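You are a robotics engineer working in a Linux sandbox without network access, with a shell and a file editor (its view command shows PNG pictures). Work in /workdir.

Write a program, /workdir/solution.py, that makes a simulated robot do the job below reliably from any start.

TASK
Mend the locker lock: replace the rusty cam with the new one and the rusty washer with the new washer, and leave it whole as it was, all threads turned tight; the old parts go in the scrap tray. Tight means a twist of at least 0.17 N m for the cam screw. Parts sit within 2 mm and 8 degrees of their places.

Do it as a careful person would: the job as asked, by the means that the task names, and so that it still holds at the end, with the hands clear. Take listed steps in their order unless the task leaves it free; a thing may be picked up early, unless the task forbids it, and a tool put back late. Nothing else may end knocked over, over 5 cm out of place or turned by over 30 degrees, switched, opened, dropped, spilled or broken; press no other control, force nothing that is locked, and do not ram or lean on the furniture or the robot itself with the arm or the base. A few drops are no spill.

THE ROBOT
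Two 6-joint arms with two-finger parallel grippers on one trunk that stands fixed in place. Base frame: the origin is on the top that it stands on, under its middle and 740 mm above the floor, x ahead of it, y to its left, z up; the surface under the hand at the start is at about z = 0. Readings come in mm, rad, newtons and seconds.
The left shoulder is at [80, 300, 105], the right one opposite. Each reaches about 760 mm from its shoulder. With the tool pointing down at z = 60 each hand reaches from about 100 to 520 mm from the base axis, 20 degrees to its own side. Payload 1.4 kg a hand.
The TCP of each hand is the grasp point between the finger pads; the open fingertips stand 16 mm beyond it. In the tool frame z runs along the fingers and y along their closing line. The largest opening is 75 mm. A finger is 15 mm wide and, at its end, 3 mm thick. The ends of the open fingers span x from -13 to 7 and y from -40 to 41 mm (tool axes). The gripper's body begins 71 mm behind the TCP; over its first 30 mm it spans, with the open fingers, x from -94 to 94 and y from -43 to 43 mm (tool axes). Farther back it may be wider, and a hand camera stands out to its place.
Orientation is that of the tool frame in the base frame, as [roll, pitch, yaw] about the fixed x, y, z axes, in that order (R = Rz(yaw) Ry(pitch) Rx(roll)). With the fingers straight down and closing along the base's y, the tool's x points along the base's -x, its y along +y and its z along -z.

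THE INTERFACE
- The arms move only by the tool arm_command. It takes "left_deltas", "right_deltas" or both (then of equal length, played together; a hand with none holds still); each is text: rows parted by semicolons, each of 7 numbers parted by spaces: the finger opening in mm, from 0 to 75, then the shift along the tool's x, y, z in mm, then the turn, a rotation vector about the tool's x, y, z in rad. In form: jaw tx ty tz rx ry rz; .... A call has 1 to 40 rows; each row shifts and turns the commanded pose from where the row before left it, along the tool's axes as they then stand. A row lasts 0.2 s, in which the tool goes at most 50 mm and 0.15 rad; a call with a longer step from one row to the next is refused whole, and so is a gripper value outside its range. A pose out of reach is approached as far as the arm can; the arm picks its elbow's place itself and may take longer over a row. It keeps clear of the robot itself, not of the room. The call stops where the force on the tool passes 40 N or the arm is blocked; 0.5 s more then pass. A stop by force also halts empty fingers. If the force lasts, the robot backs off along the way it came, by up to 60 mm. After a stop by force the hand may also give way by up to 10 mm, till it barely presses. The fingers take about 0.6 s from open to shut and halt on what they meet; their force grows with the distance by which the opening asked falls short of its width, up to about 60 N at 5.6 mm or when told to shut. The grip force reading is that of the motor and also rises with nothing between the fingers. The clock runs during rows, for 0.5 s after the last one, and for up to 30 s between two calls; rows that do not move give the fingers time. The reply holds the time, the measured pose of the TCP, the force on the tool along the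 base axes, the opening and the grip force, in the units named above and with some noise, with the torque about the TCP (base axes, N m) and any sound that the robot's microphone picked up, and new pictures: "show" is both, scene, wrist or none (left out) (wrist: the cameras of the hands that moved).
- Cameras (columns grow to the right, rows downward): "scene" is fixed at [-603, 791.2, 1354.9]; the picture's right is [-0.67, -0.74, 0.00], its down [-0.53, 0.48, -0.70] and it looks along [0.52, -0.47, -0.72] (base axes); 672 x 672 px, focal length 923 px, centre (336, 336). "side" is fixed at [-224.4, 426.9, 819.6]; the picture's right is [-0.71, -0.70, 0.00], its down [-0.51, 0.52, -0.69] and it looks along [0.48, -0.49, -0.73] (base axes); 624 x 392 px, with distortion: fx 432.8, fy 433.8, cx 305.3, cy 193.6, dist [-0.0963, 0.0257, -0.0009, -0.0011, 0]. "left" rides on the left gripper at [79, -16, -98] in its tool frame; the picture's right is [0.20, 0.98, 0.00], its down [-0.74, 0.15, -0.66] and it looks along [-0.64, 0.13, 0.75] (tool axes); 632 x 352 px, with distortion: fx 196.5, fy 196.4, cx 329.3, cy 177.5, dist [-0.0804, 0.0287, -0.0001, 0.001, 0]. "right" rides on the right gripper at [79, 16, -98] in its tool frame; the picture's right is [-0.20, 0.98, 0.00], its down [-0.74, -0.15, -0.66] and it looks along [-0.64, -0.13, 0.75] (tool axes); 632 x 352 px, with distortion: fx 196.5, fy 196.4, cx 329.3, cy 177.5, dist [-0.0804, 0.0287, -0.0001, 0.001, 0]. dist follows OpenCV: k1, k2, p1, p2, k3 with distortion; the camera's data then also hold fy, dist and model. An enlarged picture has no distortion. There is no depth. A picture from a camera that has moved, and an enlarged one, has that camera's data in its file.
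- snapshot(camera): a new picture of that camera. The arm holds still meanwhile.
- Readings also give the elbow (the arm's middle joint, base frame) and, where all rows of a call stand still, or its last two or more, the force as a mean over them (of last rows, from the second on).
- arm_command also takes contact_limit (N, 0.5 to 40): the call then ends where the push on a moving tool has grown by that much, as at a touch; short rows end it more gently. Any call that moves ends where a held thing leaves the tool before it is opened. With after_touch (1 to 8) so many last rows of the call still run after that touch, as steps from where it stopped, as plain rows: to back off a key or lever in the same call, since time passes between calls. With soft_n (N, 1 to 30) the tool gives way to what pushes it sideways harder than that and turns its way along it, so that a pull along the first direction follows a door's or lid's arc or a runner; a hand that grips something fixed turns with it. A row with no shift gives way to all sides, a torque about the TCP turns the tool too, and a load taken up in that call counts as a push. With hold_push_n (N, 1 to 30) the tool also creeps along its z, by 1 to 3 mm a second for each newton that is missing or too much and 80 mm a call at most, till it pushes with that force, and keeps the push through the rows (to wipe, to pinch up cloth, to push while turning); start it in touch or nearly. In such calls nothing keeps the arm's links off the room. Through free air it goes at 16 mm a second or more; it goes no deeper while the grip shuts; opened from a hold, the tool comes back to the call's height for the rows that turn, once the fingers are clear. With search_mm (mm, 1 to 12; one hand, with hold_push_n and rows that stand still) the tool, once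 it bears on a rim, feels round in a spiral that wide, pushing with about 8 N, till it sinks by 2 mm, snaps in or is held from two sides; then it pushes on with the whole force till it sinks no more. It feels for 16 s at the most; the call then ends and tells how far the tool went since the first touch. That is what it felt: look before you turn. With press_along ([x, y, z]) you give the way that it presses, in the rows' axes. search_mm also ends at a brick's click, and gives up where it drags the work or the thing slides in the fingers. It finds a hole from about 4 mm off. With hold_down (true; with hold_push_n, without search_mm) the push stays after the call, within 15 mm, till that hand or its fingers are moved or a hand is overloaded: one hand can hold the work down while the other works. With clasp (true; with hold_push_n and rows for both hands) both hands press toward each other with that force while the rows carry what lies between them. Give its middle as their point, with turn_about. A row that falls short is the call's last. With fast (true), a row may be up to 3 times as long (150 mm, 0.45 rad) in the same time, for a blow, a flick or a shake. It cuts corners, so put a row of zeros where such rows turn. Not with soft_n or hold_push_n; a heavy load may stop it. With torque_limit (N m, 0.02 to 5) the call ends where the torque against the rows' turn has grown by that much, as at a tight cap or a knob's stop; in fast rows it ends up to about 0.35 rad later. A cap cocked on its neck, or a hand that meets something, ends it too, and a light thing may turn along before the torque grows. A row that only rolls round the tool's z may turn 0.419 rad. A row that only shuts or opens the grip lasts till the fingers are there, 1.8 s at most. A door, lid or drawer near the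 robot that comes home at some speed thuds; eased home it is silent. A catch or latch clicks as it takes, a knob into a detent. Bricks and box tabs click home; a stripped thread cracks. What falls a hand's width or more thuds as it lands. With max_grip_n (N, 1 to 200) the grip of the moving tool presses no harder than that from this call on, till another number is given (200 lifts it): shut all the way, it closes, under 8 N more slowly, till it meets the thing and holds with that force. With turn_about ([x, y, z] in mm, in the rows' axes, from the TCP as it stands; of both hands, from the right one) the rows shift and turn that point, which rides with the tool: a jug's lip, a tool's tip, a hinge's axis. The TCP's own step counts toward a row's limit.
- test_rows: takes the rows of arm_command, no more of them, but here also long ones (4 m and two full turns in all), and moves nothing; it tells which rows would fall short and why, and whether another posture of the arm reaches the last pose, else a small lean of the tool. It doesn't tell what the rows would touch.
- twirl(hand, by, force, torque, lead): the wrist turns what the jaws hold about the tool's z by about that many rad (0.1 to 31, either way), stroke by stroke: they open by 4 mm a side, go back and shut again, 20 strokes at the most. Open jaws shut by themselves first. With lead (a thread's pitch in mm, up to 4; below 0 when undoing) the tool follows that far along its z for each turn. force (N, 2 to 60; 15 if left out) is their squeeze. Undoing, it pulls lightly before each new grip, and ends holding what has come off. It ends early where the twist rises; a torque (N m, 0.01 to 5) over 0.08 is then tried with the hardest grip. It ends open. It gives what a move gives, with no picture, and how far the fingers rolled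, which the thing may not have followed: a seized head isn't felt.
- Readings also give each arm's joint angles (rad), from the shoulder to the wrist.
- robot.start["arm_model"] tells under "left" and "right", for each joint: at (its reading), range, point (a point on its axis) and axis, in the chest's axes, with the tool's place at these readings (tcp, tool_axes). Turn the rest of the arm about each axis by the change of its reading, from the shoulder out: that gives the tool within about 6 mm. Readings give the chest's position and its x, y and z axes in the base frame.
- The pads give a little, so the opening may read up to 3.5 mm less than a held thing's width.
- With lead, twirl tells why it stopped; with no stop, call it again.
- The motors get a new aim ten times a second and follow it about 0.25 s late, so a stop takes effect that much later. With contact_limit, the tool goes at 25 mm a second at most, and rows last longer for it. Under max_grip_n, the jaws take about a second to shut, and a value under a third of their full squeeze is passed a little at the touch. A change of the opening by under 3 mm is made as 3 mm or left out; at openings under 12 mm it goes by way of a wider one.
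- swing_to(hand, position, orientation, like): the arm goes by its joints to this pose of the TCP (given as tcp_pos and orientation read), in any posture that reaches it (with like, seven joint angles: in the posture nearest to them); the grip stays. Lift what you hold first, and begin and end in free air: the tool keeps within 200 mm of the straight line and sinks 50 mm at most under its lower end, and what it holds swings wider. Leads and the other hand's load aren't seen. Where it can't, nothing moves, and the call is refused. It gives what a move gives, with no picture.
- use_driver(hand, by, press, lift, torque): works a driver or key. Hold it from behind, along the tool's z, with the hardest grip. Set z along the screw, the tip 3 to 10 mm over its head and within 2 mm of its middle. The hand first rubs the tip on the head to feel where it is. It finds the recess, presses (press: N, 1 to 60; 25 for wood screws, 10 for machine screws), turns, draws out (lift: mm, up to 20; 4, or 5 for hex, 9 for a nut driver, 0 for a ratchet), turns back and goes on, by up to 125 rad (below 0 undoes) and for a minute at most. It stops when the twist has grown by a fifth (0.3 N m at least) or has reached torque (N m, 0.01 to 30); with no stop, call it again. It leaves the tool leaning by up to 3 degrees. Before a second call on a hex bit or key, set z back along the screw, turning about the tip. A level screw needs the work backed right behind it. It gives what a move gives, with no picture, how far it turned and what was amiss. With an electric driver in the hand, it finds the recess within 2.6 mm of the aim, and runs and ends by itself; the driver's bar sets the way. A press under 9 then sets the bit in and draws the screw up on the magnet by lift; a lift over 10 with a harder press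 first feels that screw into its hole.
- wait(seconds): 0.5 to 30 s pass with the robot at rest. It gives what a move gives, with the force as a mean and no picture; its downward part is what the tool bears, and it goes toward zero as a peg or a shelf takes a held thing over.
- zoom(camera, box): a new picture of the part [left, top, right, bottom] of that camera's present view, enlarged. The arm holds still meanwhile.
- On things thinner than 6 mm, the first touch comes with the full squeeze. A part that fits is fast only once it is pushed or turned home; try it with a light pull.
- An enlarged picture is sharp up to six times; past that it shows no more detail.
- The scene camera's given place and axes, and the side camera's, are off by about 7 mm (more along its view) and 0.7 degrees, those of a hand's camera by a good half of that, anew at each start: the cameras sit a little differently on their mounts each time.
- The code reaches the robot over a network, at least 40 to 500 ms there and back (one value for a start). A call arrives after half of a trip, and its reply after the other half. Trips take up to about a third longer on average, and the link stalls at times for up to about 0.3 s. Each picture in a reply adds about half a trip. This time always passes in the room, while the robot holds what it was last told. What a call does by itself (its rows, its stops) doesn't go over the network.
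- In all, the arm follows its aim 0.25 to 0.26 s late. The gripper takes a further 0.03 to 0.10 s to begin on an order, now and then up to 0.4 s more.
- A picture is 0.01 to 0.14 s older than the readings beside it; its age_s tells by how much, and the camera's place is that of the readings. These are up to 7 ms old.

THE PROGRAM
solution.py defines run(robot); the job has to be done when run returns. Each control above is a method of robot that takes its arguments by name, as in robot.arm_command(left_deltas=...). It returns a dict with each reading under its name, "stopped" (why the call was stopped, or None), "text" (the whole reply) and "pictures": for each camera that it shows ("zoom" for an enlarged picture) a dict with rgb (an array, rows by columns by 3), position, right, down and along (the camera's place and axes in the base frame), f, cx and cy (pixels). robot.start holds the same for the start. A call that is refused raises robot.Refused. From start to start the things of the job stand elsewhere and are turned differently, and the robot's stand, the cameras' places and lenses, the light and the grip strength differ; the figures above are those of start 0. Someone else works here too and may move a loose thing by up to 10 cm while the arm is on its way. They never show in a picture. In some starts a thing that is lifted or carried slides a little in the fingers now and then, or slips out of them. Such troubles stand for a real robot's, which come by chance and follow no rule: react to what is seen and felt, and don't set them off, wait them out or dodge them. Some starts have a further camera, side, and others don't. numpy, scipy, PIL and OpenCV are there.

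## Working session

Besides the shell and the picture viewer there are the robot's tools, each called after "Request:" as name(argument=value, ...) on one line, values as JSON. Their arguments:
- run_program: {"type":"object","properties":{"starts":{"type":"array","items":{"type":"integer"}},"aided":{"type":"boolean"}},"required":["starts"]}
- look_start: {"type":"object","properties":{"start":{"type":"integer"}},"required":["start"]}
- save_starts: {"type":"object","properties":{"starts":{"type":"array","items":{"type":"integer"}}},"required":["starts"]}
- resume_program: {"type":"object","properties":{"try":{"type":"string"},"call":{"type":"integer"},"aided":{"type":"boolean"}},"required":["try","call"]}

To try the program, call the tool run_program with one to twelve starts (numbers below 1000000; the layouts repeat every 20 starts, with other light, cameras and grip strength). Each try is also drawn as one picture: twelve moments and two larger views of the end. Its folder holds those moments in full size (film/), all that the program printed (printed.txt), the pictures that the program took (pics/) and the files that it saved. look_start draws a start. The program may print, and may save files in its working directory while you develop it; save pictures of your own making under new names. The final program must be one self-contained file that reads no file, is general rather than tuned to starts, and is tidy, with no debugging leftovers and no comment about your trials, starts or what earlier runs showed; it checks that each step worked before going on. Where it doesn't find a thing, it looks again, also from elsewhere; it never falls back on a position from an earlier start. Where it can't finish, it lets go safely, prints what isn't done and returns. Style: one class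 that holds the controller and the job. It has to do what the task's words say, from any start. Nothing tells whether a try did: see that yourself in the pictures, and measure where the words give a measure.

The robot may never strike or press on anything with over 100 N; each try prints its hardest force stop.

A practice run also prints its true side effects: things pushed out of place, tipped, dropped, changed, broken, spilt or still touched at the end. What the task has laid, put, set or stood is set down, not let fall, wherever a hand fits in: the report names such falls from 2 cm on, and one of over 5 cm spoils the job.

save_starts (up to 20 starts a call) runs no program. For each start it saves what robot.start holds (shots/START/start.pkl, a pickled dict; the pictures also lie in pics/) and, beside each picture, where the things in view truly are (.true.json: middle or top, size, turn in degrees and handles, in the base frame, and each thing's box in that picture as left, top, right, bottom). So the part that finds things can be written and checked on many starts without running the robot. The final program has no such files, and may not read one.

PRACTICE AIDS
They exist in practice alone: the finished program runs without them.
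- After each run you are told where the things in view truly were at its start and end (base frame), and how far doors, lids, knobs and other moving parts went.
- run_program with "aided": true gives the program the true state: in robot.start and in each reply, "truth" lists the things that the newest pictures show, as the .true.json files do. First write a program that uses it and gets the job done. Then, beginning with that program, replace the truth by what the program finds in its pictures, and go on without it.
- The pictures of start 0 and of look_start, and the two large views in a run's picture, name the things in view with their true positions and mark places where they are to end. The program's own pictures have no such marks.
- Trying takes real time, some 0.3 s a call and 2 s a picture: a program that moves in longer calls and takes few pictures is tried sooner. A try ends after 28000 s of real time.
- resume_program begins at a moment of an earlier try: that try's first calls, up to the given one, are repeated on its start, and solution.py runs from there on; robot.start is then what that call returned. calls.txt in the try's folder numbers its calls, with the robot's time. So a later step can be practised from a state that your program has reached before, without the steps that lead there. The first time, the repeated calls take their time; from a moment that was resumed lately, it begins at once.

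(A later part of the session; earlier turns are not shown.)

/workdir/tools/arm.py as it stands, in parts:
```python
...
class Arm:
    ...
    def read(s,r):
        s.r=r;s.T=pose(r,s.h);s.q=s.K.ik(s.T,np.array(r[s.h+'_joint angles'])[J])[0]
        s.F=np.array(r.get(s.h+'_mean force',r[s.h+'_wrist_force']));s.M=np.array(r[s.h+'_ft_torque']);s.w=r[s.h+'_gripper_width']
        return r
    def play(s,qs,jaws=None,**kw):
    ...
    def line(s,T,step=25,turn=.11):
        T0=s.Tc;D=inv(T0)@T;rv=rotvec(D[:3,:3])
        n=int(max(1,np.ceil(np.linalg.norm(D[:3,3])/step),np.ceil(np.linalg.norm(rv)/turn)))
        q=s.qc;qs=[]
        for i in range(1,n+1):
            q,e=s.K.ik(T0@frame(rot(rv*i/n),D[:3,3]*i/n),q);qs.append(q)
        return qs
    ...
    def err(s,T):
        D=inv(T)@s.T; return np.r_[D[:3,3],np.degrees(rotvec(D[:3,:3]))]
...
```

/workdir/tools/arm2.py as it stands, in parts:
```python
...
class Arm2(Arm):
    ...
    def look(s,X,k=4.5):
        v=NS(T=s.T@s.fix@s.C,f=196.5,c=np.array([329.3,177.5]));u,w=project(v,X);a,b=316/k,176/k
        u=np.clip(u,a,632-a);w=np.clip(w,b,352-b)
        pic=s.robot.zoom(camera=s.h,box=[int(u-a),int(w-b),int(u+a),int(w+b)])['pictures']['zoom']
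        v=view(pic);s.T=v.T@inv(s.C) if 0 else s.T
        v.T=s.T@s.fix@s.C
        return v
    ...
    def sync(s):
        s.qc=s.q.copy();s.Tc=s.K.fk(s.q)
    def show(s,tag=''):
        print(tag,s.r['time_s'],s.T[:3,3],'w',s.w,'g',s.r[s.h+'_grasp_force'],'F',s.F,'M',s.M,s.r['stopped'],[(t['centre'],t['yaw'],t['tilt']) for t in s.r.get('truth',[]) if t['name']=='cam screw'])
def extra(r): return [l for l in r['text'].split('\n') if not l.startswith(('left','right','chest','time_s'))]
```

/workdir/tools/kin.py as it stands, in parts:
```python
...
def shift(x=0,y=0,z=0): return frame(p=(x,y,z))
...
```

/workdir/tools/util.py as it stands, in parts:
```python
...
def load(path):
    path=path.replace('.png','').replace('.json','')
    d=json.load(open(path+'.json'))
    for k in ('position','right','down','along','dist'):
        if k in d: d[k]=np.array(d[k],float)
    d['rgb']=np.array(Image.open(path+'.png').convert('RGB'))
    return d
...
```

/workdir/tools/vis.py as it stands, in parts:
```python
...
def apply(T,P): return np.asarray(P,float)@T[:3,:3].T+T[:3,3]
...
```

Request:
resume_program(try="010_start5", call=32, aided=true)

```text
start 5: the program ran to its end; ended at 80 s after 34 calls; force stops 1, the hardest at 40 N; side effects: rp screw is still touched; picture: runs/013_start5/film.png
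truly, at the start (base frame, mm): new washer middle [218.0, 0.0, 10.0], turned 21.0 degrees; new cam middle [175.0, -29.0, 18.0], turned -62.0 degrees; cam screw middle [300.0, -190.0, 57.0], turned -90.0 degrees; rusty cam middle [300.0, -179.0, 58.0], turned -90.0 degrees; rusty washer middle [300.0, -190.0, 55.0], turned -90.0 degrees; scrap tray top [235.0, 135.0, 4.0], turned -110.0 degrees; leaflet middle [578.0, -308.0, 133.0], turned -103.0 degrees; red scrap tray middle [235.0, 135.0, 15.0], turned -110.0 degrees; cross screwdriver middle [371.0, -60.0, 15.0], turned -81.0 degrees; spares board middle [213.0, -48.0, 10.0], turned -62.0 degrees
truly, at the end (base frame, mm): new washer middle [218.0, 0.0, 10.0], turned 21.0 degrees; new cam middle [175.0, -29.0, 18.0], turned -62.0 degrees; cam screw middle [300.0, -190.0, 57.0], turned -122.0 degrees; rusty cam middle [300.0, -179.0, 58.0], turned -90.0 degrees; rusty washer middle [300.0, -190.0, 55.0], turned -90.0 degrees; scrap tray top [235.0, 135.0, 4.0], turned -110.0 degrees; cross screwdriver middle [371.0, -60.0, 15.0], turned -81.0 degrees; spares board middle [213.0, -48.0, 10.0], turned -62.0 degrees; red scrap tray middle [235.0, 135.0, 15.0], turned -110.0 degrees; leaflet middle [578.0, -308.0, 133.0], turned -103.0 degrees
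7 [ 0.6  -0.09 -0.35  0.01  0.23  0.11]
push 54.0 [ 298.9 -180.6   75.5] w 19.1 g 0.3 F [ 1.34  0.97 10.35] M [-0.06  0.12  0.  ] None [([300.0, -190.0, 57.0], -90.0, 0)]
shut 56.6 [ 299.1 -180.9   75.6] w 13.3 g 53.9 F [ 1.4   1.07 13.03] M [-0.07  0.07 -0.03] None [([300.0, -190.0, 57.0], -90.0, 0)]
10 8.8 w 13.1 F [ 1.33  0.44 15.83] M [-0.06  0.12  0.04] [-88.0, -90.0]
20 18.3 w 13.1 F [ 1.2  -0.12 16.2 ] M [-0.11  0.09  0.1 ] [-96.0, -90.0]
30 27.9 w 13.3 F [ 0.61 -0.53 16.46] M [-0.1   0.05  0.15] [-105.0, -90.0]
40 38.3 w 13.3 F [ 1.36 -0.21 15.98] M [-0.15  0.13  0.14] [-114.0, -90.0]
STOP stopped in row 7 (right hand): the force on the tool passed its limit at 40 N (the readings are from after the stop); the commanded pose is now the measured one
50 47.4 w 9.2 F [-0.09  0.25  3.84] M [-0.03 -0.08  0.  ] [-122.0, -90.0]
60 55.2 w 9.2 F [ 1.39 -0.94 15.82] M [-0.18  0.07  0.17] [-122.0, -90.0]
70 65.1 w 9.2 F [ 0.53 -2.07 16.  ] M [-0.16  0.04  0.12] [-122.0, -90.0]
```

```bash
cd /workdir; cat > solution.py <<'EOF'
import sys,pickle; sys.path.insert(0,'/workdir/tools')
from arm2 import *
def run(robot):
    A=Arm2(robot,'right');A.jaw=0;T0=A.T.copy()
    def sh(tag):
        A.look(apply(A.T,[0,0,16]),6);r=A.r;t=A.read(robot.wait(seconds=.5))
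        print(tag,r['time_s'],A.err(T0),'w',A.w,r['right_ft_torque'],A.M,A.F,[(t['yaw']) for t in t['truth'] if t['name'] in('cam screw','rusty cam')],extra(r),r['stopped'])
    A.read(robot.twirl(hand='right',by=-1.0,force=40,lead=-.8));sh('undo')
    A.read(robot.twirl(hand='right',by=3,force=40,lead=.8));sh('do')
    A.read(robot.twirl(hand='right',by=2,force=60,lead=.8,torque=.17));sh('do .17')
    A.read(robot.twirl(hand='right',by=2,force=60,lead=.8,torque=.3));sh('do .3')
    A.sync();A.jaw=0;A.play([A.qc]*5,max_grip_n=10);A.show('grip')
    T=A.T.copy()
    for i in range(10):
        A.play(A.line(T@shift(z=-4*(i+1)))*3);print(A.err(T)[:3],A.F,A.w,A.r['right_grasp_force'])
        if A.w<5:break
EOF
```

```text
(no output)
```

Request:
resume_program(try="010_start5", call=34, aided=true)

```text
start 5: the program ran to its end; ended at 133 s after 14 calls; force stops 0; side effects: rp screw is still touched; picture: runs/014_start5/film.png
truly, at the start (base frame, mm): new washer middle [218.0, 0.0, 10.0], turned 21.0 degrees; new cam middle [175.0, -29.0, 18.0], turned -62.0 degrees; cam screw middle [300.0, -190.0, 57.0], turned -90.0 degrees; rusty cam middle [300.0, -179.0, 58.0], turned -90.0 degrees; rusty washer middle [300.0, -190.0, 55.0], turned -90.0 degrees; scrap tray top [235.0, 135.0, 4.0], turned -110.0 degrees; leaflet middle [578.0, -308.0, 133.0], turned -103.0 degrees; red scrap tray middle [235.0, 135.0, 15.0], turned -110.0 degrees; cross screwdriver middle [371.0, -60.0, 15.0], turned -81.0 degrees; spares board middle [213.0, -48.0, 10.0], turned -62.0 degrees
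truly, at the end (base frame, mm): new washer middle [218.0, 0.0, 10.0], turned 21.0 degrees; new cam middle [175.0, -29.0, 18.0], turned -62.0 degrees; cam screw middle [300.0, -190.0, 57.0], turned -104.0 degrees; rusty cam middle [300.0, -179.0, 58.0], turned -91.0 degrees; rusty washer middle [300.0, -190.0, 55.0], turned -91.0 degrees; scrap tray top [235.0, 135.0, 4.0], turned -110.0 degrees; cross screwdriver middle [371.0, -60.0, 15.0], turned -81.0 degrees; spares board middle [213.0, -48.0, 10.0], turned -62.0 degrees; red scrap tray middle [235.0, 135.0, 15.0], turned -110.0 degrees; leaflet middle [578.0, -308.0, 133.0], turned -103.0 degrees
undo 55.4 [ -0.57   2.68  -1.14  -1.01   0.38 -57.74] w 16.8 [0.01, 0.03, -0.04] [-0.01  0.07 -0.01] [1.52 1.03 0.84] [-32.0, -90.0] ['fingers rolled: -0.995', 'strokes: 2'] None
do 95.6 [ 0.38  6.31 -1.22  2.23 -0.49 18.26] w 36.8 [-0.02, -0.01, 0.01] [-0.03 -0.04  0.02] [-2.   -0.72 -0.71] [-103.0, -91.0] ['fingers rolled: 3.002', 'strokes: 5'] None
do .17 110.1 [ 1.58  0.33 -1.85  1.78  0.27 27.65] w 16.1 [0.03, 0.03, -0.05] [ 0.02 -0.03 -0.07] [ 0.01 -0.47 -0.09] [-103.0, -91.0] ['fingers rolled: 0.087', 'strokes: 2', 'stopped: the twist at the wrist rose to the torque asked for'] the twist at the wrist rose to the torque asked for
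do .3 128.3 [-0.79 -1.19 -4.45  1.57 -1.01 23.32] w 0.0 [-0.02, 0.04, -0.01] [-0.01  0.01  0.  ] [0.84 0.39 0.78] [-104.0, -91.0] ['fingers rolled: 1.047', 'strokes: 1', 'stopped: the grip shut on nothing'] the grip shut on nothing
grip 131.4 [ 299.9 -181.1   82.5] w 0.0 g 42.1 F [1.02 0.52 1.28] M [-0.01  0.03  0.01] None [([300.0, -190.0, 57.0], -104.0, 0)]
[ 0.08 -0.19 -0.31] [0.3  0.41 0.99] 0.0 41.3
```

```bash
cd /workdir; R=$(ls -d runs/* | tail -1); head -4 $R/printed.txt
```

```text
undo 55.4 [ -0.57   2.68  -1.14  -1.01   0.38 -57.74] w 16.8 [0.01, 0.03, -0.04] [-0.01  0.07 -0.01] [1.52 1.03 0.84] [-32.0, -90.0] ['fingers rolled: -0.995', 'strokes: 2'] None
do 95.6 [ 0.38  6.31 -1.22  2.23 -0.49 18.26] w 36.8 [-0.02, -0.01, 0.01] [-0.03 -0.04  0.02] [-2.   -0.72 -0.71] [-103.0, -91.0] ['fingers rolled: 3.002', 'strokes: 5'] None
do .17 110.1 [ 1.58  0.33 -1.85  1.78  0.27 27.65] w 16.1 [0.03, 0.03, -0.05] [ 0.02 -0.03 -0.07] [ 0.01 -0.47 -0.09] [-103.0, -91.0] ['fingers rolled: 0.087', 'strokes: 2', 'stopped: the twist at the wrist rose to the torque asked for'] the twist at the wrist rose to the torque asked for
do .3 128.3 [-0.79 -1.19 -4.45  1.57 -1.01 23.32] w 0.0 [-0.02, 0.04, -0.01] [-0.01  0.01  0.  ] [0.84 0.39 0.78] [-104.0, -91.0] ['fingers rolled: 1.047', 'strokes: 1', 'stopped: the grip shut on nothing'] the grip shut on nothing
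```

```bash
cd /workdir && ls -la . tools runs && cat tools/kin.py
```

```text
.:
total 36
drwxr-xr-x  7 agent agent 4096 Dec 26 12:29 .
drwxr-xr-x 22 root  root  4096 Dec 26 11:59 ..
drwxr-xr-x  2 agent agent 4096 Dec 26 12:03 pics
drwxr-xr-x 17 agent agent 4096 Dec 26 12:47 runs
drwxr-xr-x 22 agent agent 4096 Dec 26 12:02 shots
-rw-r--r--  1 agent agent  946 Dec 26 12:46 solution.py
drwxr-xr-x  3 agent agent 4096 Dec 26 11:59 start0
drwxr-xr-x  3 agent agent 4096 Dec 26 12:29 tools

runs:
total 68
drwxr-xr-x 17 agent agent 4096 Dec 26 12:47 .
drwxr-xr-x  7 agent agent 4096 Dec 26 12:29 ..
drwxr-xr-x  4 agent agent 4096 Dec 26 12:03 002_start0
drwxr-xr-x  4 agent agent 4096 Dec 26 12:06 003_start0
drwxr-xr-x  4 agent agent 4096 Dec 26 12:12 004_start0
drwxr-xr-x  4 agent agent 4096 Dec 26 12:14 005_start5
drwxr-xr-x  4 agent agent 4096 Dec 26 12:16 006_start5
drwxr-xr-x  4 agent agent 4096 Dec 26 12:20 007_start5
drwxr-xr-x  4 agent agent 4096 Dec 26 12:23 008_start1
drwxr-xr-x  4 agent agent 4096 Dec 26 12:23 008_start2
drwxr-xr-x  4 agent agent 4096 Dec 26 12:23 008_start3
drwxr-xr-x  4 agent agent 4096 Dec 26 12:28 009_start1
drwxr-xr-x  4 agent agent 4096 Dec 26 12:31 010_start5
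drwxr-xr-x  4 agent agent 4096 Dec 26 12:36 011_start5
drwxr-xr-x  4 agent agent 4096 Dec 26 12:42 012_start5
drwxr-xr-x  4 agent agent 4096 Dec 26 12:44 013_start5
drwxr-xr-x  4 agent agent 4096 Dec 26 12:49 014_start5

tools:
total 44
drwxr-xr-x 3 agent agent 4096 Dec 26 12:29 .
drwxr-xr-x 7 agent agent 4096 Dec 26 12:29 ..
drwxr-xr-x 2 agent agent 4096 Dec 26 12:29 __pycache__
-rw-r--r-- 1 agent agent 2229 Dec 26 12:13 arm.py
-rw-r--r-- 1 agent agent 2459 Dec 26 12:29 arm2.py
-rw-r--r-- 1 agent agent 1748 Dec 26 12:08 kin.py
-rw-r--r-- 1 agent agent  661 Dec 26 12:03 mont.py
-rw-r--r-- 1 agent agent 1156 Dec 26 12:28 plot.py
-rw-r--r-- 1 agent agent 1155 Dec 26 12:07 util.py
-rw-r--r-- 1 agent agent 7401 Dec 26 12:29 vis.py
import numpy as np, cv2
from scipy.spatial.transform import Rotation as Rot
def rot(v): return cv2.Rodrigues(np.asarray(v,float).reshape(3,1))[0]
def rotvec(R): return Rot.from_matrix(R).as_rotvec()
def frame(R=np.eye(3),p=(0,0,0)):
    T=np.eye(4);T[:3,:3]=R;T[:3,3]=p;return T
def inv(T): return frame(T[:3,:3].T,-T[:3,:3].T@T[:3,3])
def shift(x=0,y=0,z=0): return frame(p=(x,y,z))
def spin(x=0,y=0,z=0): return frame(rot(np.radians([x,y,z])))
def down(p,yaw,lean=0): return shift(*p)@spin(z=yaw)@spin(y=-lean)@np.diag([-1.,1,-1,1])
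J=[0,1,3,4,5,6]
class Kin:
    def __init__(s,m):
        s.q0=np.array(m['at'])[J]; s.lim=np.array(m['range'])[J]
        s.pt=np.array(m['point'])[J]+[0,0,105]; s.ax=np.array(m['axis'])[J]; s.ax/=np.linalg.norm(s.ax,axis=1)[:,None]
        s.T0=frame(Rot.from_matrix(np.array(m['tool_axes']).T).as_matrix(),np.array(m['tcp'])+[0,0,105])
    def fk(s,q,jac=False):
        T=np.eye(4);A=[];P=[]
        for a,p,d in zip(s.ax,s.pt,q-s.q0):
            A.append(T[:3,:3]@a);P.append(T[:3,:3]@p+T[:3,3])
            R=rot(a*d);T=T@frame(R,p-R@p)
        T=T@s.T0
        if not jac: return T
        A=np.array(A);P=np.array(P)
        return T,np.vstack([np.cross(A,T[:3,3]-P).T,A.T])
    def ik(s,T,q):
        q=np.array(q,float);W=np.array([1,1,1,200,200,200.])
        for i in range(60):
            F,Jm=s.fk(q,True)
            e=np.r_[T[:3,3]-F[:3,3],rotvec(T[:3,:3]@F[:3,:3].T)]*W
            if np.abs(e).max()<1e-3: break
            Jw=Jm*W[:,None]
            d=np.linalg.solve(Jw.T@Jw+np.eye(6)*(1+np.linalg.norm(e)),Jw.T@e)
            q+=d*min(1,.3/np.abs(d).max())
        return q,np.abs(e).max()
def pose(r,h): return frame(Rot.from_euler('xyz',r[h+'_orientation']).as_matrix(),r[h+'_tcp_pos'])
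```

```bash
cd /workdir && cat tools/vis.py tools/util.py
```

```text
from util import *; from kin import *
from types import SimpleNamespace as NS
def view(pic,T=None):
    if T is None: T=frame(Rot.from_matrix(np.c_[pic['right'],pic['down'],pic['along']]).as_matrix(),pic['position'])
    return NS(rgb=pic['rgb'],img=cv2.GaussianBlur(pic['rgb'].astype(np.float32),(0,0),.8),T=T,f=pic['f'],c=np.array([pic['cx'],pic['cy']]))
def apply(T,P): return np.asarray(P,float)@T[:3,:3].T+T[:3,3]
def project(v,P):
    Q=apply(inv(v.T),P); return v.c+v.f*Q[...,:2]/np.maximum(Q[...,2:],1)
def sample(img,uv):
    m=(uv-.5).astype(np.float32).reshape(uv.shape[0],-1,2)
    o=cv2.remap(img,m,None,cv2.INTER_LINEAR,borderMode=cv2.BORDER_REPLICATE)
    return o.reshape(uv.shape[:-1]+img.shape[2:])
def arc(r,a0=0,a1=360,c=(0,0),n=None):
    a=np.radians(np.linspace(a0,a1,n or max(4,int(abs(a1-a0)/7.5))+1)); return np.c_[np.cos(a),np.sin(a)]*r+c
def rect(x0,x1,y0,y1): return np.array([[x0,y0],[x1,y0],[x1,y1],[x0,y1],[x0,y0]],float)
def edges(poly,z,step=.8,side=0,margin=.3):
    """rows: point(3), tangent(3), side flag"""
    out=[];carry=step/2
    poly=np.asarray(poly,float)
    if poly.shape[1]==2: poly=np.c_[poly,np.full(len(poly),z)]
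    for a,b in zip(poly[:-1],poly[1:]):
        L=np.linalg.norm(b-a)
        if L<1e-6: continue
        n=max(1,int(round(L/step)))
        for s in (np.arange(n)+.5)/n: out.append([*(a+s*(b-a)),*((b-a)/L),side])
    return np.array(out)
def plate(polys,top,bottom,step=.8):
    return np.vstack([edges(p,top,step) for p in polys]+[edges(p,bottom,step,1) for p in polys])
def washer_outline():
    q=np.vstack([[[14.5,-1.5],[14.5,1.5]],arc(15.96,5.4,84.6)])
    return np.vstack([q@rot([0,0,k*np.pi/2])[:2,:2].T for k in range(4)]+[q[:1]])
def cam_outline(r=3.,y=4.):
    pts=np.vstack([arc(12,0,360),arc(r,0,360,(33-r,y),n=25),arc(r,0,360,(33-r,-y),n=25)]).astype(np.float32)
    h=cv2.convexHull(pts)[:,0].astype(float);return np.vstack([h,h[:1]])
HOLE=rect(-4.8,4.8,-4.8,4.8)[::-1]
WASHER=plate([washer_outline(),HOLE],0,-3)
CAM=plate([cam_outline(),HOLE],0,-3)
def lift(M,z): M=M.copy();M[:,2]+=z;return M
def hidden(v,T,P,solids):
    """solids: list of (3D points in world) convex hulls"""
    uv=project(v,apply(T,P));out=np.zeros(len(P),bool)
    for S in solids:
        h=cv2.convexHull(project(v,S).astype(np.float32))[:,0]
        d=np.roll(h,-1,0)-h
        n=np.c_[d[:,1],-d[:,0]]/(np.linalg.norm(d,axis=1)[:,None]+1e-9)
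        out|=(np.einsum('ijk,jk->ij',uv[:,None]-h,n)<2).all(1)
    return out
def facing(v,T,M):
    eye=apply(inv(T),v.T[:3,3]);e=eye-M[:,:3];e/=np.linalg.norm(e,axis=1)[:,None]
    return (M[:,6]==0)|((M[:,4]*e[:,0]-M[:,3]*e[:,1])>.12)
def measure(v,T,M,reach):
    P=apply(T,M[:,:3]);uv=project(v,P);t=project(v,P+M[:,3:6]@T[:3,:3].T*.1)-uv
    t/=np.linalg.norm(t,axis=1)[:,None]+1e-9;n=np.c_[t[:,1],-t[:,0]]
    s=np.linspace(-reach-2,reach+2,int(4*reach)+9);ds=s[1]-s[0]
    g=uv[:,None,None]+s[None,:,None,None]*n[:,None,None]+np.array([-1.5,0,1.5])[None,None,:,None]*t[:,None,None]
    prof=sample(v.img,g).mean(2)
    grad=np.linalg.norm(prof[:,4:]-prof[:,:-4],axis=2)/(4*ds)
    grad/=np.sqrt(prof.mean((1,2))+10)[:,None]/10
    s=s[2:-2]
    peak=np.zeros_like(grad,bool);peak[:,1:-1]=(grad[:,1:-1]>=grad[:,:-2])&(grad[:,1:-1]>=grad[:,2:])
    val=peak*grad/(grad+6)*np.exp(-.5*(s/(.7*reach))**2)
    k=np.clip(val.argmax(1),1,len(s)-2);i=np.arange(len(k))
    a,b,c=grad[i,k-1],grad[i,k],grad[i,k+1]
    off=s[k]+ds*np.clip(.5*(a-c)/np.minimum(a-2*b+c,-1e-6),-1,1)
    H,W=v.img.shape[:2];ok=(uv[:,0]>3)&(uv[:,0]<W-3)&(uv[:,1]>3)&(uv[:,1]<H-3)
    w=ok*peak[i,k]*b**2/(b**2+16)
    return P,uv,n,off,w,ok
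def fit(v,T,M,visible=None,sig=(8,8,8,5,5,8),reaches=(12,10,8,6,5,4,3,3,2.5),prior=None):
    T0=T if prior is None else prior;sig=np.r_[sig[:3],np.radians(sig[3:])]
    for reach in reaches:
        m=facing(v,T,M)
        if visible is not None: m&=visible(T)
        P,uv,n,off,w,ok=measure(v,T,M[m],reach)
        Q=apply(inv(v.T),P)
        g=np.c_[n,-(n*Q[:,:2]).sum(1)/Q[:,2]]*(v.f/Q[:,2:])
        g=g@v.T[:3,:3].T@T[:3,:3]
        A=np.c_[g,np.cross(M[m,:3],g)]
        D=inv(T)@T0;e0=np.r_[D[:3,3],rotvec(D[:3,:3])]
        x=np.zeros(6)
        for k in (.6,.4,.3,.25):
            r=off-A@x;ww=w/(1+(r/(k*reach))**2)**2/max(1,reach/3)**2
            x=np.linalg.solve(A.T@(A*ww[:,None])+np.diag(1/sig**2),A.T@(ww*off)+e0/sig**2)
        T=T@frame(rot(x[3:]),x[:3])
    r=off-A@x
    good=w*np.exp(-.5*(r/1.0)**2)
    return NS(T=T,score=good.sum()/max(1,ok.sum()),n=int(ok.sum()),uv=uv,good=good,found=uv+n*off[:,None],rms=np.sqrt((ww*r*r).sum()/(ww.sum()+1e-9)),cov=np.linalg.inv(A.T@(A*ww[:,None])+np.diag(1/sig**2)))
def draw(v,*fits,k=2):
    im=cv2.resize(v.rgb,None,fx=k,fy=k,interpolation=cv2.INTER_CUBIC)
    for f in fits:
        for (x,y),g in zip(f.uv,f.good): cv2.circle(im,(int(x*k),int(y*k)),1,(0,255,0) if g>.4 else (255,0,255),-1)
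    return im
def coarse(v,T,M,radius,yaws=(0,),depths=(0,),visible=None,keep=3):
    """slide the projected edges over the picture"""
    d=np.linalg.norm(T[:3,3]-v.T[:3,3]);k=min(1,2.2/(v.f/d))
    img=cv2.GaussianBlur(cv2.resize(np.log(v.img+12),None,fx=k,fy=k,interpolation=cv2.INTER_AREA),(0,0),1.)
    gx=cv2.Sobel(img,cv2.CV_32F,1,0)/8;gy=cv2.Sobel(img,cv2.CV_32F,0,1)/8
    R=int(radius*v.f/d*k)+1;pad=2*R+2;maps=[]
    for a in np.arange(8)*np.pi/8:
        g=np.linalg.norm(gx*np.cos(a)+gy*np.sin(a),axis=2);o=np.linalg.norm(gy*np.cos(a)-gx*np.sin(a),axis=2)
        g=np.maximum(g-.7*o,0);maps.append(np.pad(g/(g+.06),pad))
    out=[];ray=(T[:3,3]-v.T[:3,3])/d;H,W=img.shape[:2]
    for yaw in yaws:
      for dd in depths:
        Tk=shift(*(ray*dd))@T@spin(z=yaw);m=facing(v,Tk,M)
        if visible is not None: m&=visible(Tk)
        P=apply(Tk,M[m,:3]);uv=project(v,P);t=project(v,P+M[m,3:6]@Tk[:3,:3].T*.1)-uv
        b=np.round((np.arctan2(t[:,1],t[:,0])+np.pi/2)/(np.pi/8)).astype(int)%8
        ij=np.floor(uv*k).astype(int);acc=np.zeros((2*R+1,2*R+1),np.float32)
        for (x,y),bb in zip(ij,b):
            if -R<=x<W+R and -R<=y<H+R: acc+=maps[bb][y+pad-R:y+pad+R+1,x+pad-R:x+pad+R+1]
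        y,x=np.unravel_index(acc.argmax(),acc.shape)
        z=apply(inv(v.T),Tk[:3,3])[2]
        out.append((acc.max()/len(P),shift(*(v.T[:3,:2]@[x-R,y-R]/k*z/v.f))@Tk))
    out.sort(key=lambda o:-o[0]);return [o[1] for o in out[:keep]]
def prism(poly,z0,z1): return np.vstack([np.c_[poly,np.full(len(poly),z)] for z in (z0,z1)])
def finger_solids(G,w):
    out=[]
    for s in (1,-1):
        prof=[(7.5,16.5,3.5),(-6,16.5,3.5),(7.5,-8,9),(-28,-8,9),(7.5,-70,45),(-80,-70,45)]
        for part in (prof[:4],prof[2:]):
            out.append(apply(G,[(x,s*(w/2+y),z) for x,z,t in part for y in (-.5,t)]))
    return out
def finger_model(w):
    out=[]
    for s in (1,-1):
        y=s*(w/2+.1)
        out+=[edges([(4.5,y,16),(-3,y,16)],0,.7),edges([(-5.6,y,14.5),(-18.5,y,0)],0,1.5),
              edges([(6.7,y+s*1.2,15.3),(6.7,y+s*2.1,15.3)],0,.15),edges([(7,y+s*3.18,13),(7.1,y+s*5.73,-2)],0,1)]
    return np.vstack(out)
_A=CAM[np.abs(CAM[:,:2]).max(1)>5];_B=lift(WASHER[np.abs(WASHER[:,:2]).max(1)>5],-3)
STACK=np.vstack([_A,_B])
def stack_vis(v,G,w):
    def vis(T):
        m=~hidden(v,T,STACK[:,:3],finger_solids(G,w)+[apply(T,prism(arc(7.5),0,1.2)),apply(T,prism(arc(5),0,5))])
        m[len(_A):]&=~hidden(v,T,STACK[len(_A):,:3],[apply(T,prism(cam_outline(),0,-3))])
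        return m
    return vis
import json, numpy as np, cv2
from PIL import Image
np.set_printoptions(precision=2,suppress=True,linewidth=200)
def load(path):
    path=path.replace('.png','').replace('.json','')
    d=json.load(open(path+'.json'))
    for k in ('position','right','down','along','dist'):
        if k in d: d[k]=np.array(d[k],float)
    d['rgb']=np.array(Image.open(path+'.png').convert('RGB'))
    return d
def proj(p,X):
    d=np.asarray(X,float)-p['position']
    z=d@p['along']
    return np.stack([p['cx']+p['f']*(d@p['right'])/z, p['cy']+p['f']*(d@p['down'])/z],-1)
def rectify(p,c,yaw,half,res,grid=5):
    n=int(2*half*res)
    g=(np.arange(n)+.5)/res-half
    a,b=np.meshgrid(g,-g)
    cs,sn=np.cos(np.radians(yaw)),np.sin(np.radians(yaw))
    X=np.stack([c[0]+cs*a-sn*b,c[1]+sn*a+cs*b,np.full_like(a,c[2])],-1)
    uv=(proj(p,X)-.5).astype(np.float32)
    im=cv2.remap(p['rgb'],uv[...,0],uv[...,1],cv2.INTER_CUBIC)
    if grid:
      for k in np.arange(-half,half+1,grid):
        for l in np.arange(-half,half+1,grid):
            cv2.circle(im,(int((k+half)*res),int((l+half)*res)),1,(0,255,0),-1)
    return im
def save(im,f): Image.fromarray(im).save(f)
```

```bash
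cd /workdir && cat tools/arm.py tools/arm2.py solution.py
```

```text
from util import *; from kin import *
BAND=np.array([8,25,17,19,19,13])*1e-3
class Arm:
    def __init__(s,robot,h):
        s.robot=robot;s.h=h;s.K=Kin(robot.start['arm_model'][h]) if 'arm_model' in robot.start else Kin(__import__('pickle').load(open('/workdir/shots/0/start.pkl','rb'))['arm_model'][h])
        s.qc=np.array(robot.start[h+'_joint angles'])[J]
        s.read(robot.start); s.qc=s.q.copy(); s.Tc=s.T.copy(); s.jaw=75
    def read(s,r):
        s.r=r;s.T=pose(r,s.h);s.q=s.K.ik(s.T,np.array(r[s.h+'_joint angles'])[J])[0]
        s.F=np.array(r.get(s.h+'_mean force',r[s.h+'_wrist_force']));s.M=np.array(r[s.h+'_ft_torque']);s.w=r[s.h+'_gripper_width']
        return r
    def play(s,qs,jaws=None,**kw):
        rows=[]
        for i,q in enumerate(qs):
            T=s.K.fk(q);D=inv(s.Tc)@T
            if jaws is not None: s.jaw=jaws[i]
            rows.append([s.jaw,*D[:3,3],*rotvec(D[:3,:3])]);s.Tc=T;s.qc=q
        for k in range(0,len(rows),40):
            r=s.read(s.robot.arm_command(**{s.h+'_deltas':';'.join(' '.join(f'{v:.6f}' for v in r) for r in rows[k:k+40])},**kw))
        if r['stopped']: print('STOP',r['stopped'])
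        return r
    def line(s,T,step=25,turn=.11):
        T0=s.Tc;D=inv(T0)@T;rv=rotvec(D[:3,:3])
        n=int(max(1,np.ceil(np.linalg.norm(D[:3,3])/step),np.ceil(np.linalg.norm(rv)/turn)))
        q=s.qc;qs=[]
        for i in range(1,n+1):
            q,e=s.K.ik(T0@frame(rot(rv*i/n),D[:3,3]*i/n),q);qs.append(q)
        return qs
    def move(s,T,settle=True,**kw):
        qs=s.line(T)
        if settle: qs+=s.shake(qs[-1])
        return s.play(qs,**kw)
    def shake(s,q,n=8):
        sg=np.array([1,1,-1,1,1,1.])
        return [q+sg*BAND*x*(-1)**i for i,x in enumerate(np.linspace(1.5,.9,n)) for _ in range(2)]+[q]
    def grip(s,w,**kw): return s.play([s.qc],[w],**kw)
    def err(s,T):
        D=inv(T)@s.T; return np.r_[D[:3,3],np.degrees(rotvec(D[:3,:3]))]
def zoom_at(robot,cam,p,X,k=6):
    u,v=proj(p,X);H,W=p['rgb'].shape[:2]
    w,h=W/k/2,H/k/2
    u=np.clip(u,w,W-w);v=np.clip(v,h,H-h)
    return robot.zoom(camera=cam,box=[int(u-w),int(v-h),int(u+w),int(v+h)])['pictures']['zoom']
def snap(robot,cam): return robot.snapshot(camera=cam)['pictures'][cam]
from arm import *; from vis import *
import pickle
class Arm2(Arm):
    def __init__(s,robot,h):
        super().__init__(robot,h)
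        s.a0=np.array([[10,30,20,19,18,12],[10,22,20,19,18,12]])*1e-3
        s.base=pickle.load(open('/workdir/shots/0/start.pkl','rb'))
        s.C=inv(pose(s.base,h))@view(s.base['pictures'][h]).T
        s.fix=np.eye(4)
    def look(s,X,k=4.5):
        v=NS(T=s.T@s.fix@s.C,f=196.5,c=np.array([329.3,177.5]));u,w=project(v,X);a,b=316/k,176/k
        u=np.clip(u,a,632-a);w=np.clip(w,b,352-b)
        pic=s.robot.zoom(camera=s.h,box=[int(u-a),int(w-b),int(u+a),int(w+b)])['pictures']['zoom']
        v=view(pic);s.T=v.T@inv(s.C) if 0 else s.T
        v.T=s.T@s.fix@s.C
        return v
    def calibrate(s):
        s.grip(60);v=s.look(apply(s.T,[3,0,8]));M=finger_model(s.w)
        v.T=s.C
        f=max([fit(v,T,M,sig=(9,9,9,.05,.05,.05)) for T in coarse(v,np.eye(4),M,14,(0,),(-9,-6,-3,0,3,6,9))],key=lambda f:f.score)
        s.fix=inv(f.T);print('cal',f.T[:3,3],f.score);return v,f
    def fine(s,T,tol=(.3,.3,.3,.6),n=15,verbose=False):
        W=np.r_[1/np.array(tol[:3]),[57.3/tol[3]]*3]
        for i in range(n):
            F,Jm=s.K.fk(s.q,True)
            e=np.r_[T[:3,3]-s.T[:3,3],rotvec(T[:3,:3]@s.T[:3,:3].T)]*W
            if verbose: print('   ',s.err(T))
            if np.abs(e).max()<1: break
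            A=Jm*W[:,None];use=np.ones(6,bool)
            while True:
                B=A*use;dq=np.linalg.solve(B.T@B+np.eye(6)*(.3/.004)**2,B.T@e)
                weak=np.where(use,np.abs(dq)*np.linalg.norm(A,axis=0),9e9)
                if weak.min()>.6 or use.sum()==1: break
                use[weak.argmin()]=False
            if np.abs(dq).max()>.008: dq=np.linalg.solve(A,e);use=np.abs(dq)>.001;dq*=use
            side=(dq>0).astype(int);j=np.arange(6);q=s.q.copy()
            a=np.sign(dq)*(s.a0[side,j]+np.minimum(np.abs(dq)/.7,np.abs(dq)+.004))
            s.play([q+a,q+a,q+dq])
            miss=np.abs(dq)-(s.q-q)*np.sign(dq)
            s.a0[side,j]+=use*np.clip(.6*miss,-.004,.003)
        return i
    def sync(s):
        s.qc=s.q.copy();s.Tc=s.K.fk(s.q)
    def show(s,tag=''):
        print(tag,s.r['time_s'],s.T[:3,3],'w',s.w,'g',s.r[s.h+'_grasp_force'],'F',s.F,'M',s.M,s.r['stopped'],[(t['centre'],t['yaw'],t['tilt']) for t in s.r.get('truth',[]) if t['name']=='cam screw'])
def extra(r): return [l for l in r['text'].split('\n') if not l.startswith(('left','right','chest','time_s'))]
import sys,pickle; sys.path.insert(0,'/workdir/tools')
from arm2 import *
def run(robot):
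    A=Arm2(robot,'right');A.jaw=0;T0=A.T.copy()
    def sh(tag):
        A.look(apply(A.T,[0,0,16]),6);r=A.r;t=A.read(robot.wait(seconds=.5))
        print(tag,r['time_s'],A.err(T0),'w',A.w,r['right_ft_torque'],A.M,A.F,[(t['yaw']) for t in t['truth'] if t['name'] in('cam screw','rusty cam')],extra(r),r['stopped'])
    A.read(robot.twirl(hand='right',by=-1.0,force=40,lead=-.8));sh('undo')
    A.read(robot.twirl(hand='right',by=3,force=40,lead=.8));sh('do')
    A.read(robot.twirl(hand='right',by=2,force=60,lead=.8,torque=.17));sh('do .17')
    A.read(robot.twirl(hand='right',by=2,force=60,lead=.8,torque=.3));sh('do .3')
    A.sync();A.jaw=0;A.play([A.qc]*5,max_grip_n=10);A.show('grip')
    T=A.T.copy()
    for i in range(10):
        A.play(A.line(T@shift(z=-4*(i+1)))*3);print(A.err(T)[:3],A.F,A.w,A.r['right_grasp_force'])
        if A.w<5:break
```

View /workdir/start0/pics/000_scene.png

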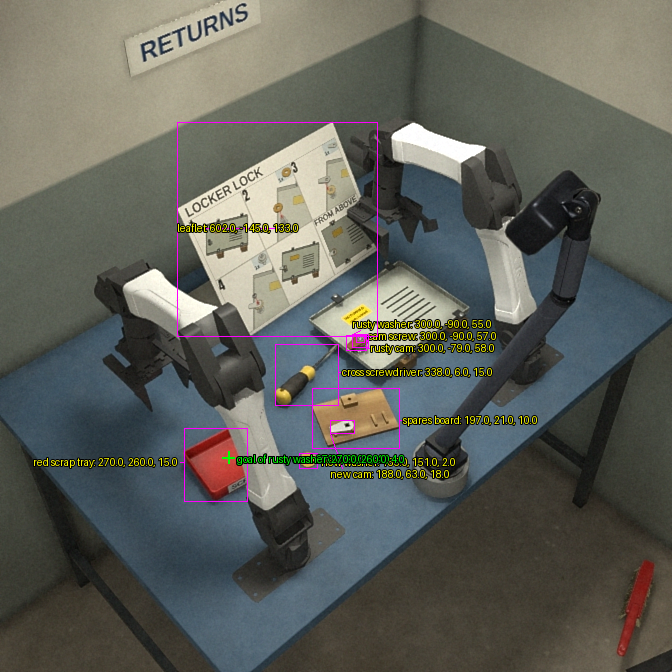

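```bash
cd /workdir && ls runs/014_start5 runs/014_start5/pics | head -50; cat runs/014_start5/printed.txt; cat runs/013_start5/printed.txt; cat runs/012_start5/printed.txt | tail -40; cat shots/5/pics/000_scene.true.json | python3 -c "
import json,sys
for t in json.load(sys.stdin): print(t)"
```

```text
runs/014_start5:
calls.txt
film
film.png
pics
printed.txt
solution.py

runs/014_start5/pics:
046_zoom.json
046_zoom.png
050_zoom.json
050_zoom.png
054_zoom.json
054_zoom.png
058_zoom.json
058_zoom.png
undo 55.4 [ -0.57   2.68  -1.14  -1.01   0.38 -57.74] w 16.8 [0.01, 0.03, -0.04] [-0.01  0.07 -0.01] [1.52 1.03 0.84] [-32.0, -90.0] ['fingers rolled: -0.995', 'strokes: 2'] None
do 95.6 [ 0.38  6.31 -1.22  2.23 -0.49 18.26] w 36.8 [-0.02, -0.01, 0.01] [-0.03 -0.04  0.02] [-2.   -0.72 -0.71] [-103.0, -91.0] ['fingers rolled: 3.002', 'strokes: 5'] None
do .17 110.1 [ 1.58  0.33 -1.85  1.78  0.27 27.65] w 16.1 [0.03, 0.03, -0.05] [ 0.02 -0.03 -0.07] [ 0.01 -0.47 -0.09] [-103.0, -91.0] ['fingers rolled: 0.087', 'strokes: 2', 'stopped: the twist at the wrist rose to the torque asked for'] the twist at the wrist rose to the torque asked for
do .3 128.3 [-0.79 -1.19 -4.45  1.57 -1.01 23.32] w 0.0 [-0.02, 0.04, -0.01] [-0.01  0.01  0.  ] [0.84 0.39 0.78] [-104.0, -91.0] ['fingers rolled: 1.047', 'strokes: 1', 'stopped: the grip shut on nothing'] the grip shut on nothing
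grip 131.4 [ 299.9 -181.1   82.5] w 0.0 g 42.1 F [1.02 0.52 1.28] M [-0.01  0.03  0.01] None [([300.0, -190.0, 57.0], -104.0, 0)]
[ 0.08 -0.19 -0.31] [0.3  0.41 0.99] 0.0 41.3
7 [ 0.6  -0.09 -0.35  0.01  0.23  0.11]
push 54.0 [ 298.9 -180.6   75.5] w 19.1 g 0.3 F [ 1.34  0.97 10.35] M [-0.06  0.12  0.  ] None [([300.0, -190.0, 57.0], -90.0, 0)]
shut 56.6 [ 299.1 -180.9   75.6] w 13.3 g 53.9 F [ 1.4   1.07 13.03] M [-0.07  0.07 -0.03] None [([300.0, -190.0, 57.0], -90.0, 0)]
10 8.8 w 13.1 F [ 1.33  0.44 15.83] M [-0.06  0.12  0.04] [-88.0, -90.0]
20 18.3 w 13.1 F [ 1.2  -0.12 16.2 ] M [-0.11  0.09  0.1 ] [-96.0, -90.0]
30 27.9 w 13.3 F [ 0.61 -0.53 16.46] M [-0.1   0.05  0.15] [-105.0, -90.0]
40 38.3 w 13.3 F [ 1.36 -0.21 15.98] M [-0.15  0.13  0.14] [-114.0, -90.0]
STOP stopped in row 7 (right hand): the force on the tool passed its limit at 40 N (the readings are from after the stop); the commanded pose is now the measured one
50 47.4 w 9.2 F [-0.09  0.25  3.84] M [-0.03 -0.08  0.  ] [-122.0, -90.0]
60 55.2 w 9.2 F [ 1.39 -0.94 15.82] M [-0.18  0.07  0.17] [-122.0, -90.0]
70 65.1 w 9.2 F [ 0.53 -2.07 16.  ] M [-0.16  0.04  0.12] [-122.0, -90.0]
7 [ 0.69 -0.27 -0.36  0.01  0.23  0.11]
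shut 52.6 [ 298.5 -180.7   76.7] w 13.1 g 53.6 F [-1.09  0.34 -0.13] M [-0.03 -0.03  0.  ] None [([300.0, -190.0, 57.0], -90.0, 0)]
4 2.7 lag 18.0 w 9.0 F [-0.39 -0.26  1.54] M [ 0.02 -0.02  0.06] [-91.0, -90.0]
8 6.2 lag 23.0 w 9.0 F [-0.27 -1.02  1.37] M [0.02 0.08 0.14] [-94.0, -90.0]
12 10.0 lag 26.0 w 9.0 F [-0.28 -0.34  1.26] M [ 0.12 -0.07  0.14] [-97.0, -90.0]
16 14.2 lag 23.0 w 9.0 F [-0.13 -0.94  1.33] M [ 0.05 -0.05  0.15] [-99.0, -90.0]
20 18.3 lag 21.0 w 9.0 F [0.96 0.28 2.69] M [-0.   -0.04  0.17] [-101.0, -90.0]
24 22.2 lag 23.0 w 9.0 F [1.8  0.45 3.36] M [ 0.03 -0.01  0.12] [-101.0, -90.0]
28 26.3 lag 21.0 w 9.2 F [1.75 0.17 3.59] M [-0.03  0.04  0.13] [-102.0, -90.0]
32 30.3 lag 21.0 w 9.2 F [2.07 0.77 4.22] M [0.03 0.06 0.12] [-102.0, -90.0]
36 34.4 lag 20.0 w 9.2 F [2.21 0.69 3.94] M [-0.04  0.04  0.11] [-103.0, -90.0]
40 38.4 lag 20.0 w 9.2 F [2.34 0.67 3.97] M [0.02 0.02 0.1 ] [-103.0, -90.0]
44 42.2 lag 23.0 w 9.2 F [1.88 0.77 4.08] M [0.   0.02 0.11] [-104.0, -90.0]
48 46.5 lag 20.0 w 9.2 F [2.02 0.22 4.3 ] M [-0.05 -0.01  0.12] [-104.0, -90.0]
52 50.5 lag 18.0 w 9.2 F [1.83 0.48 4.28] M [-0.04 -0.    0.07] [-104.0, -90.0]
56 54.6 lag 16.0 w 9.0 F [2.03 0.21 4.29] M [-0.05  0.01  0.07] [-104.0, -90.0]
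60 58.4 lag 18.0 w 9.0 F [1.35 0.5  4.98] M [ 0.01 -0.05  0.05] [-104.0, -90.0]
time_s
things
```

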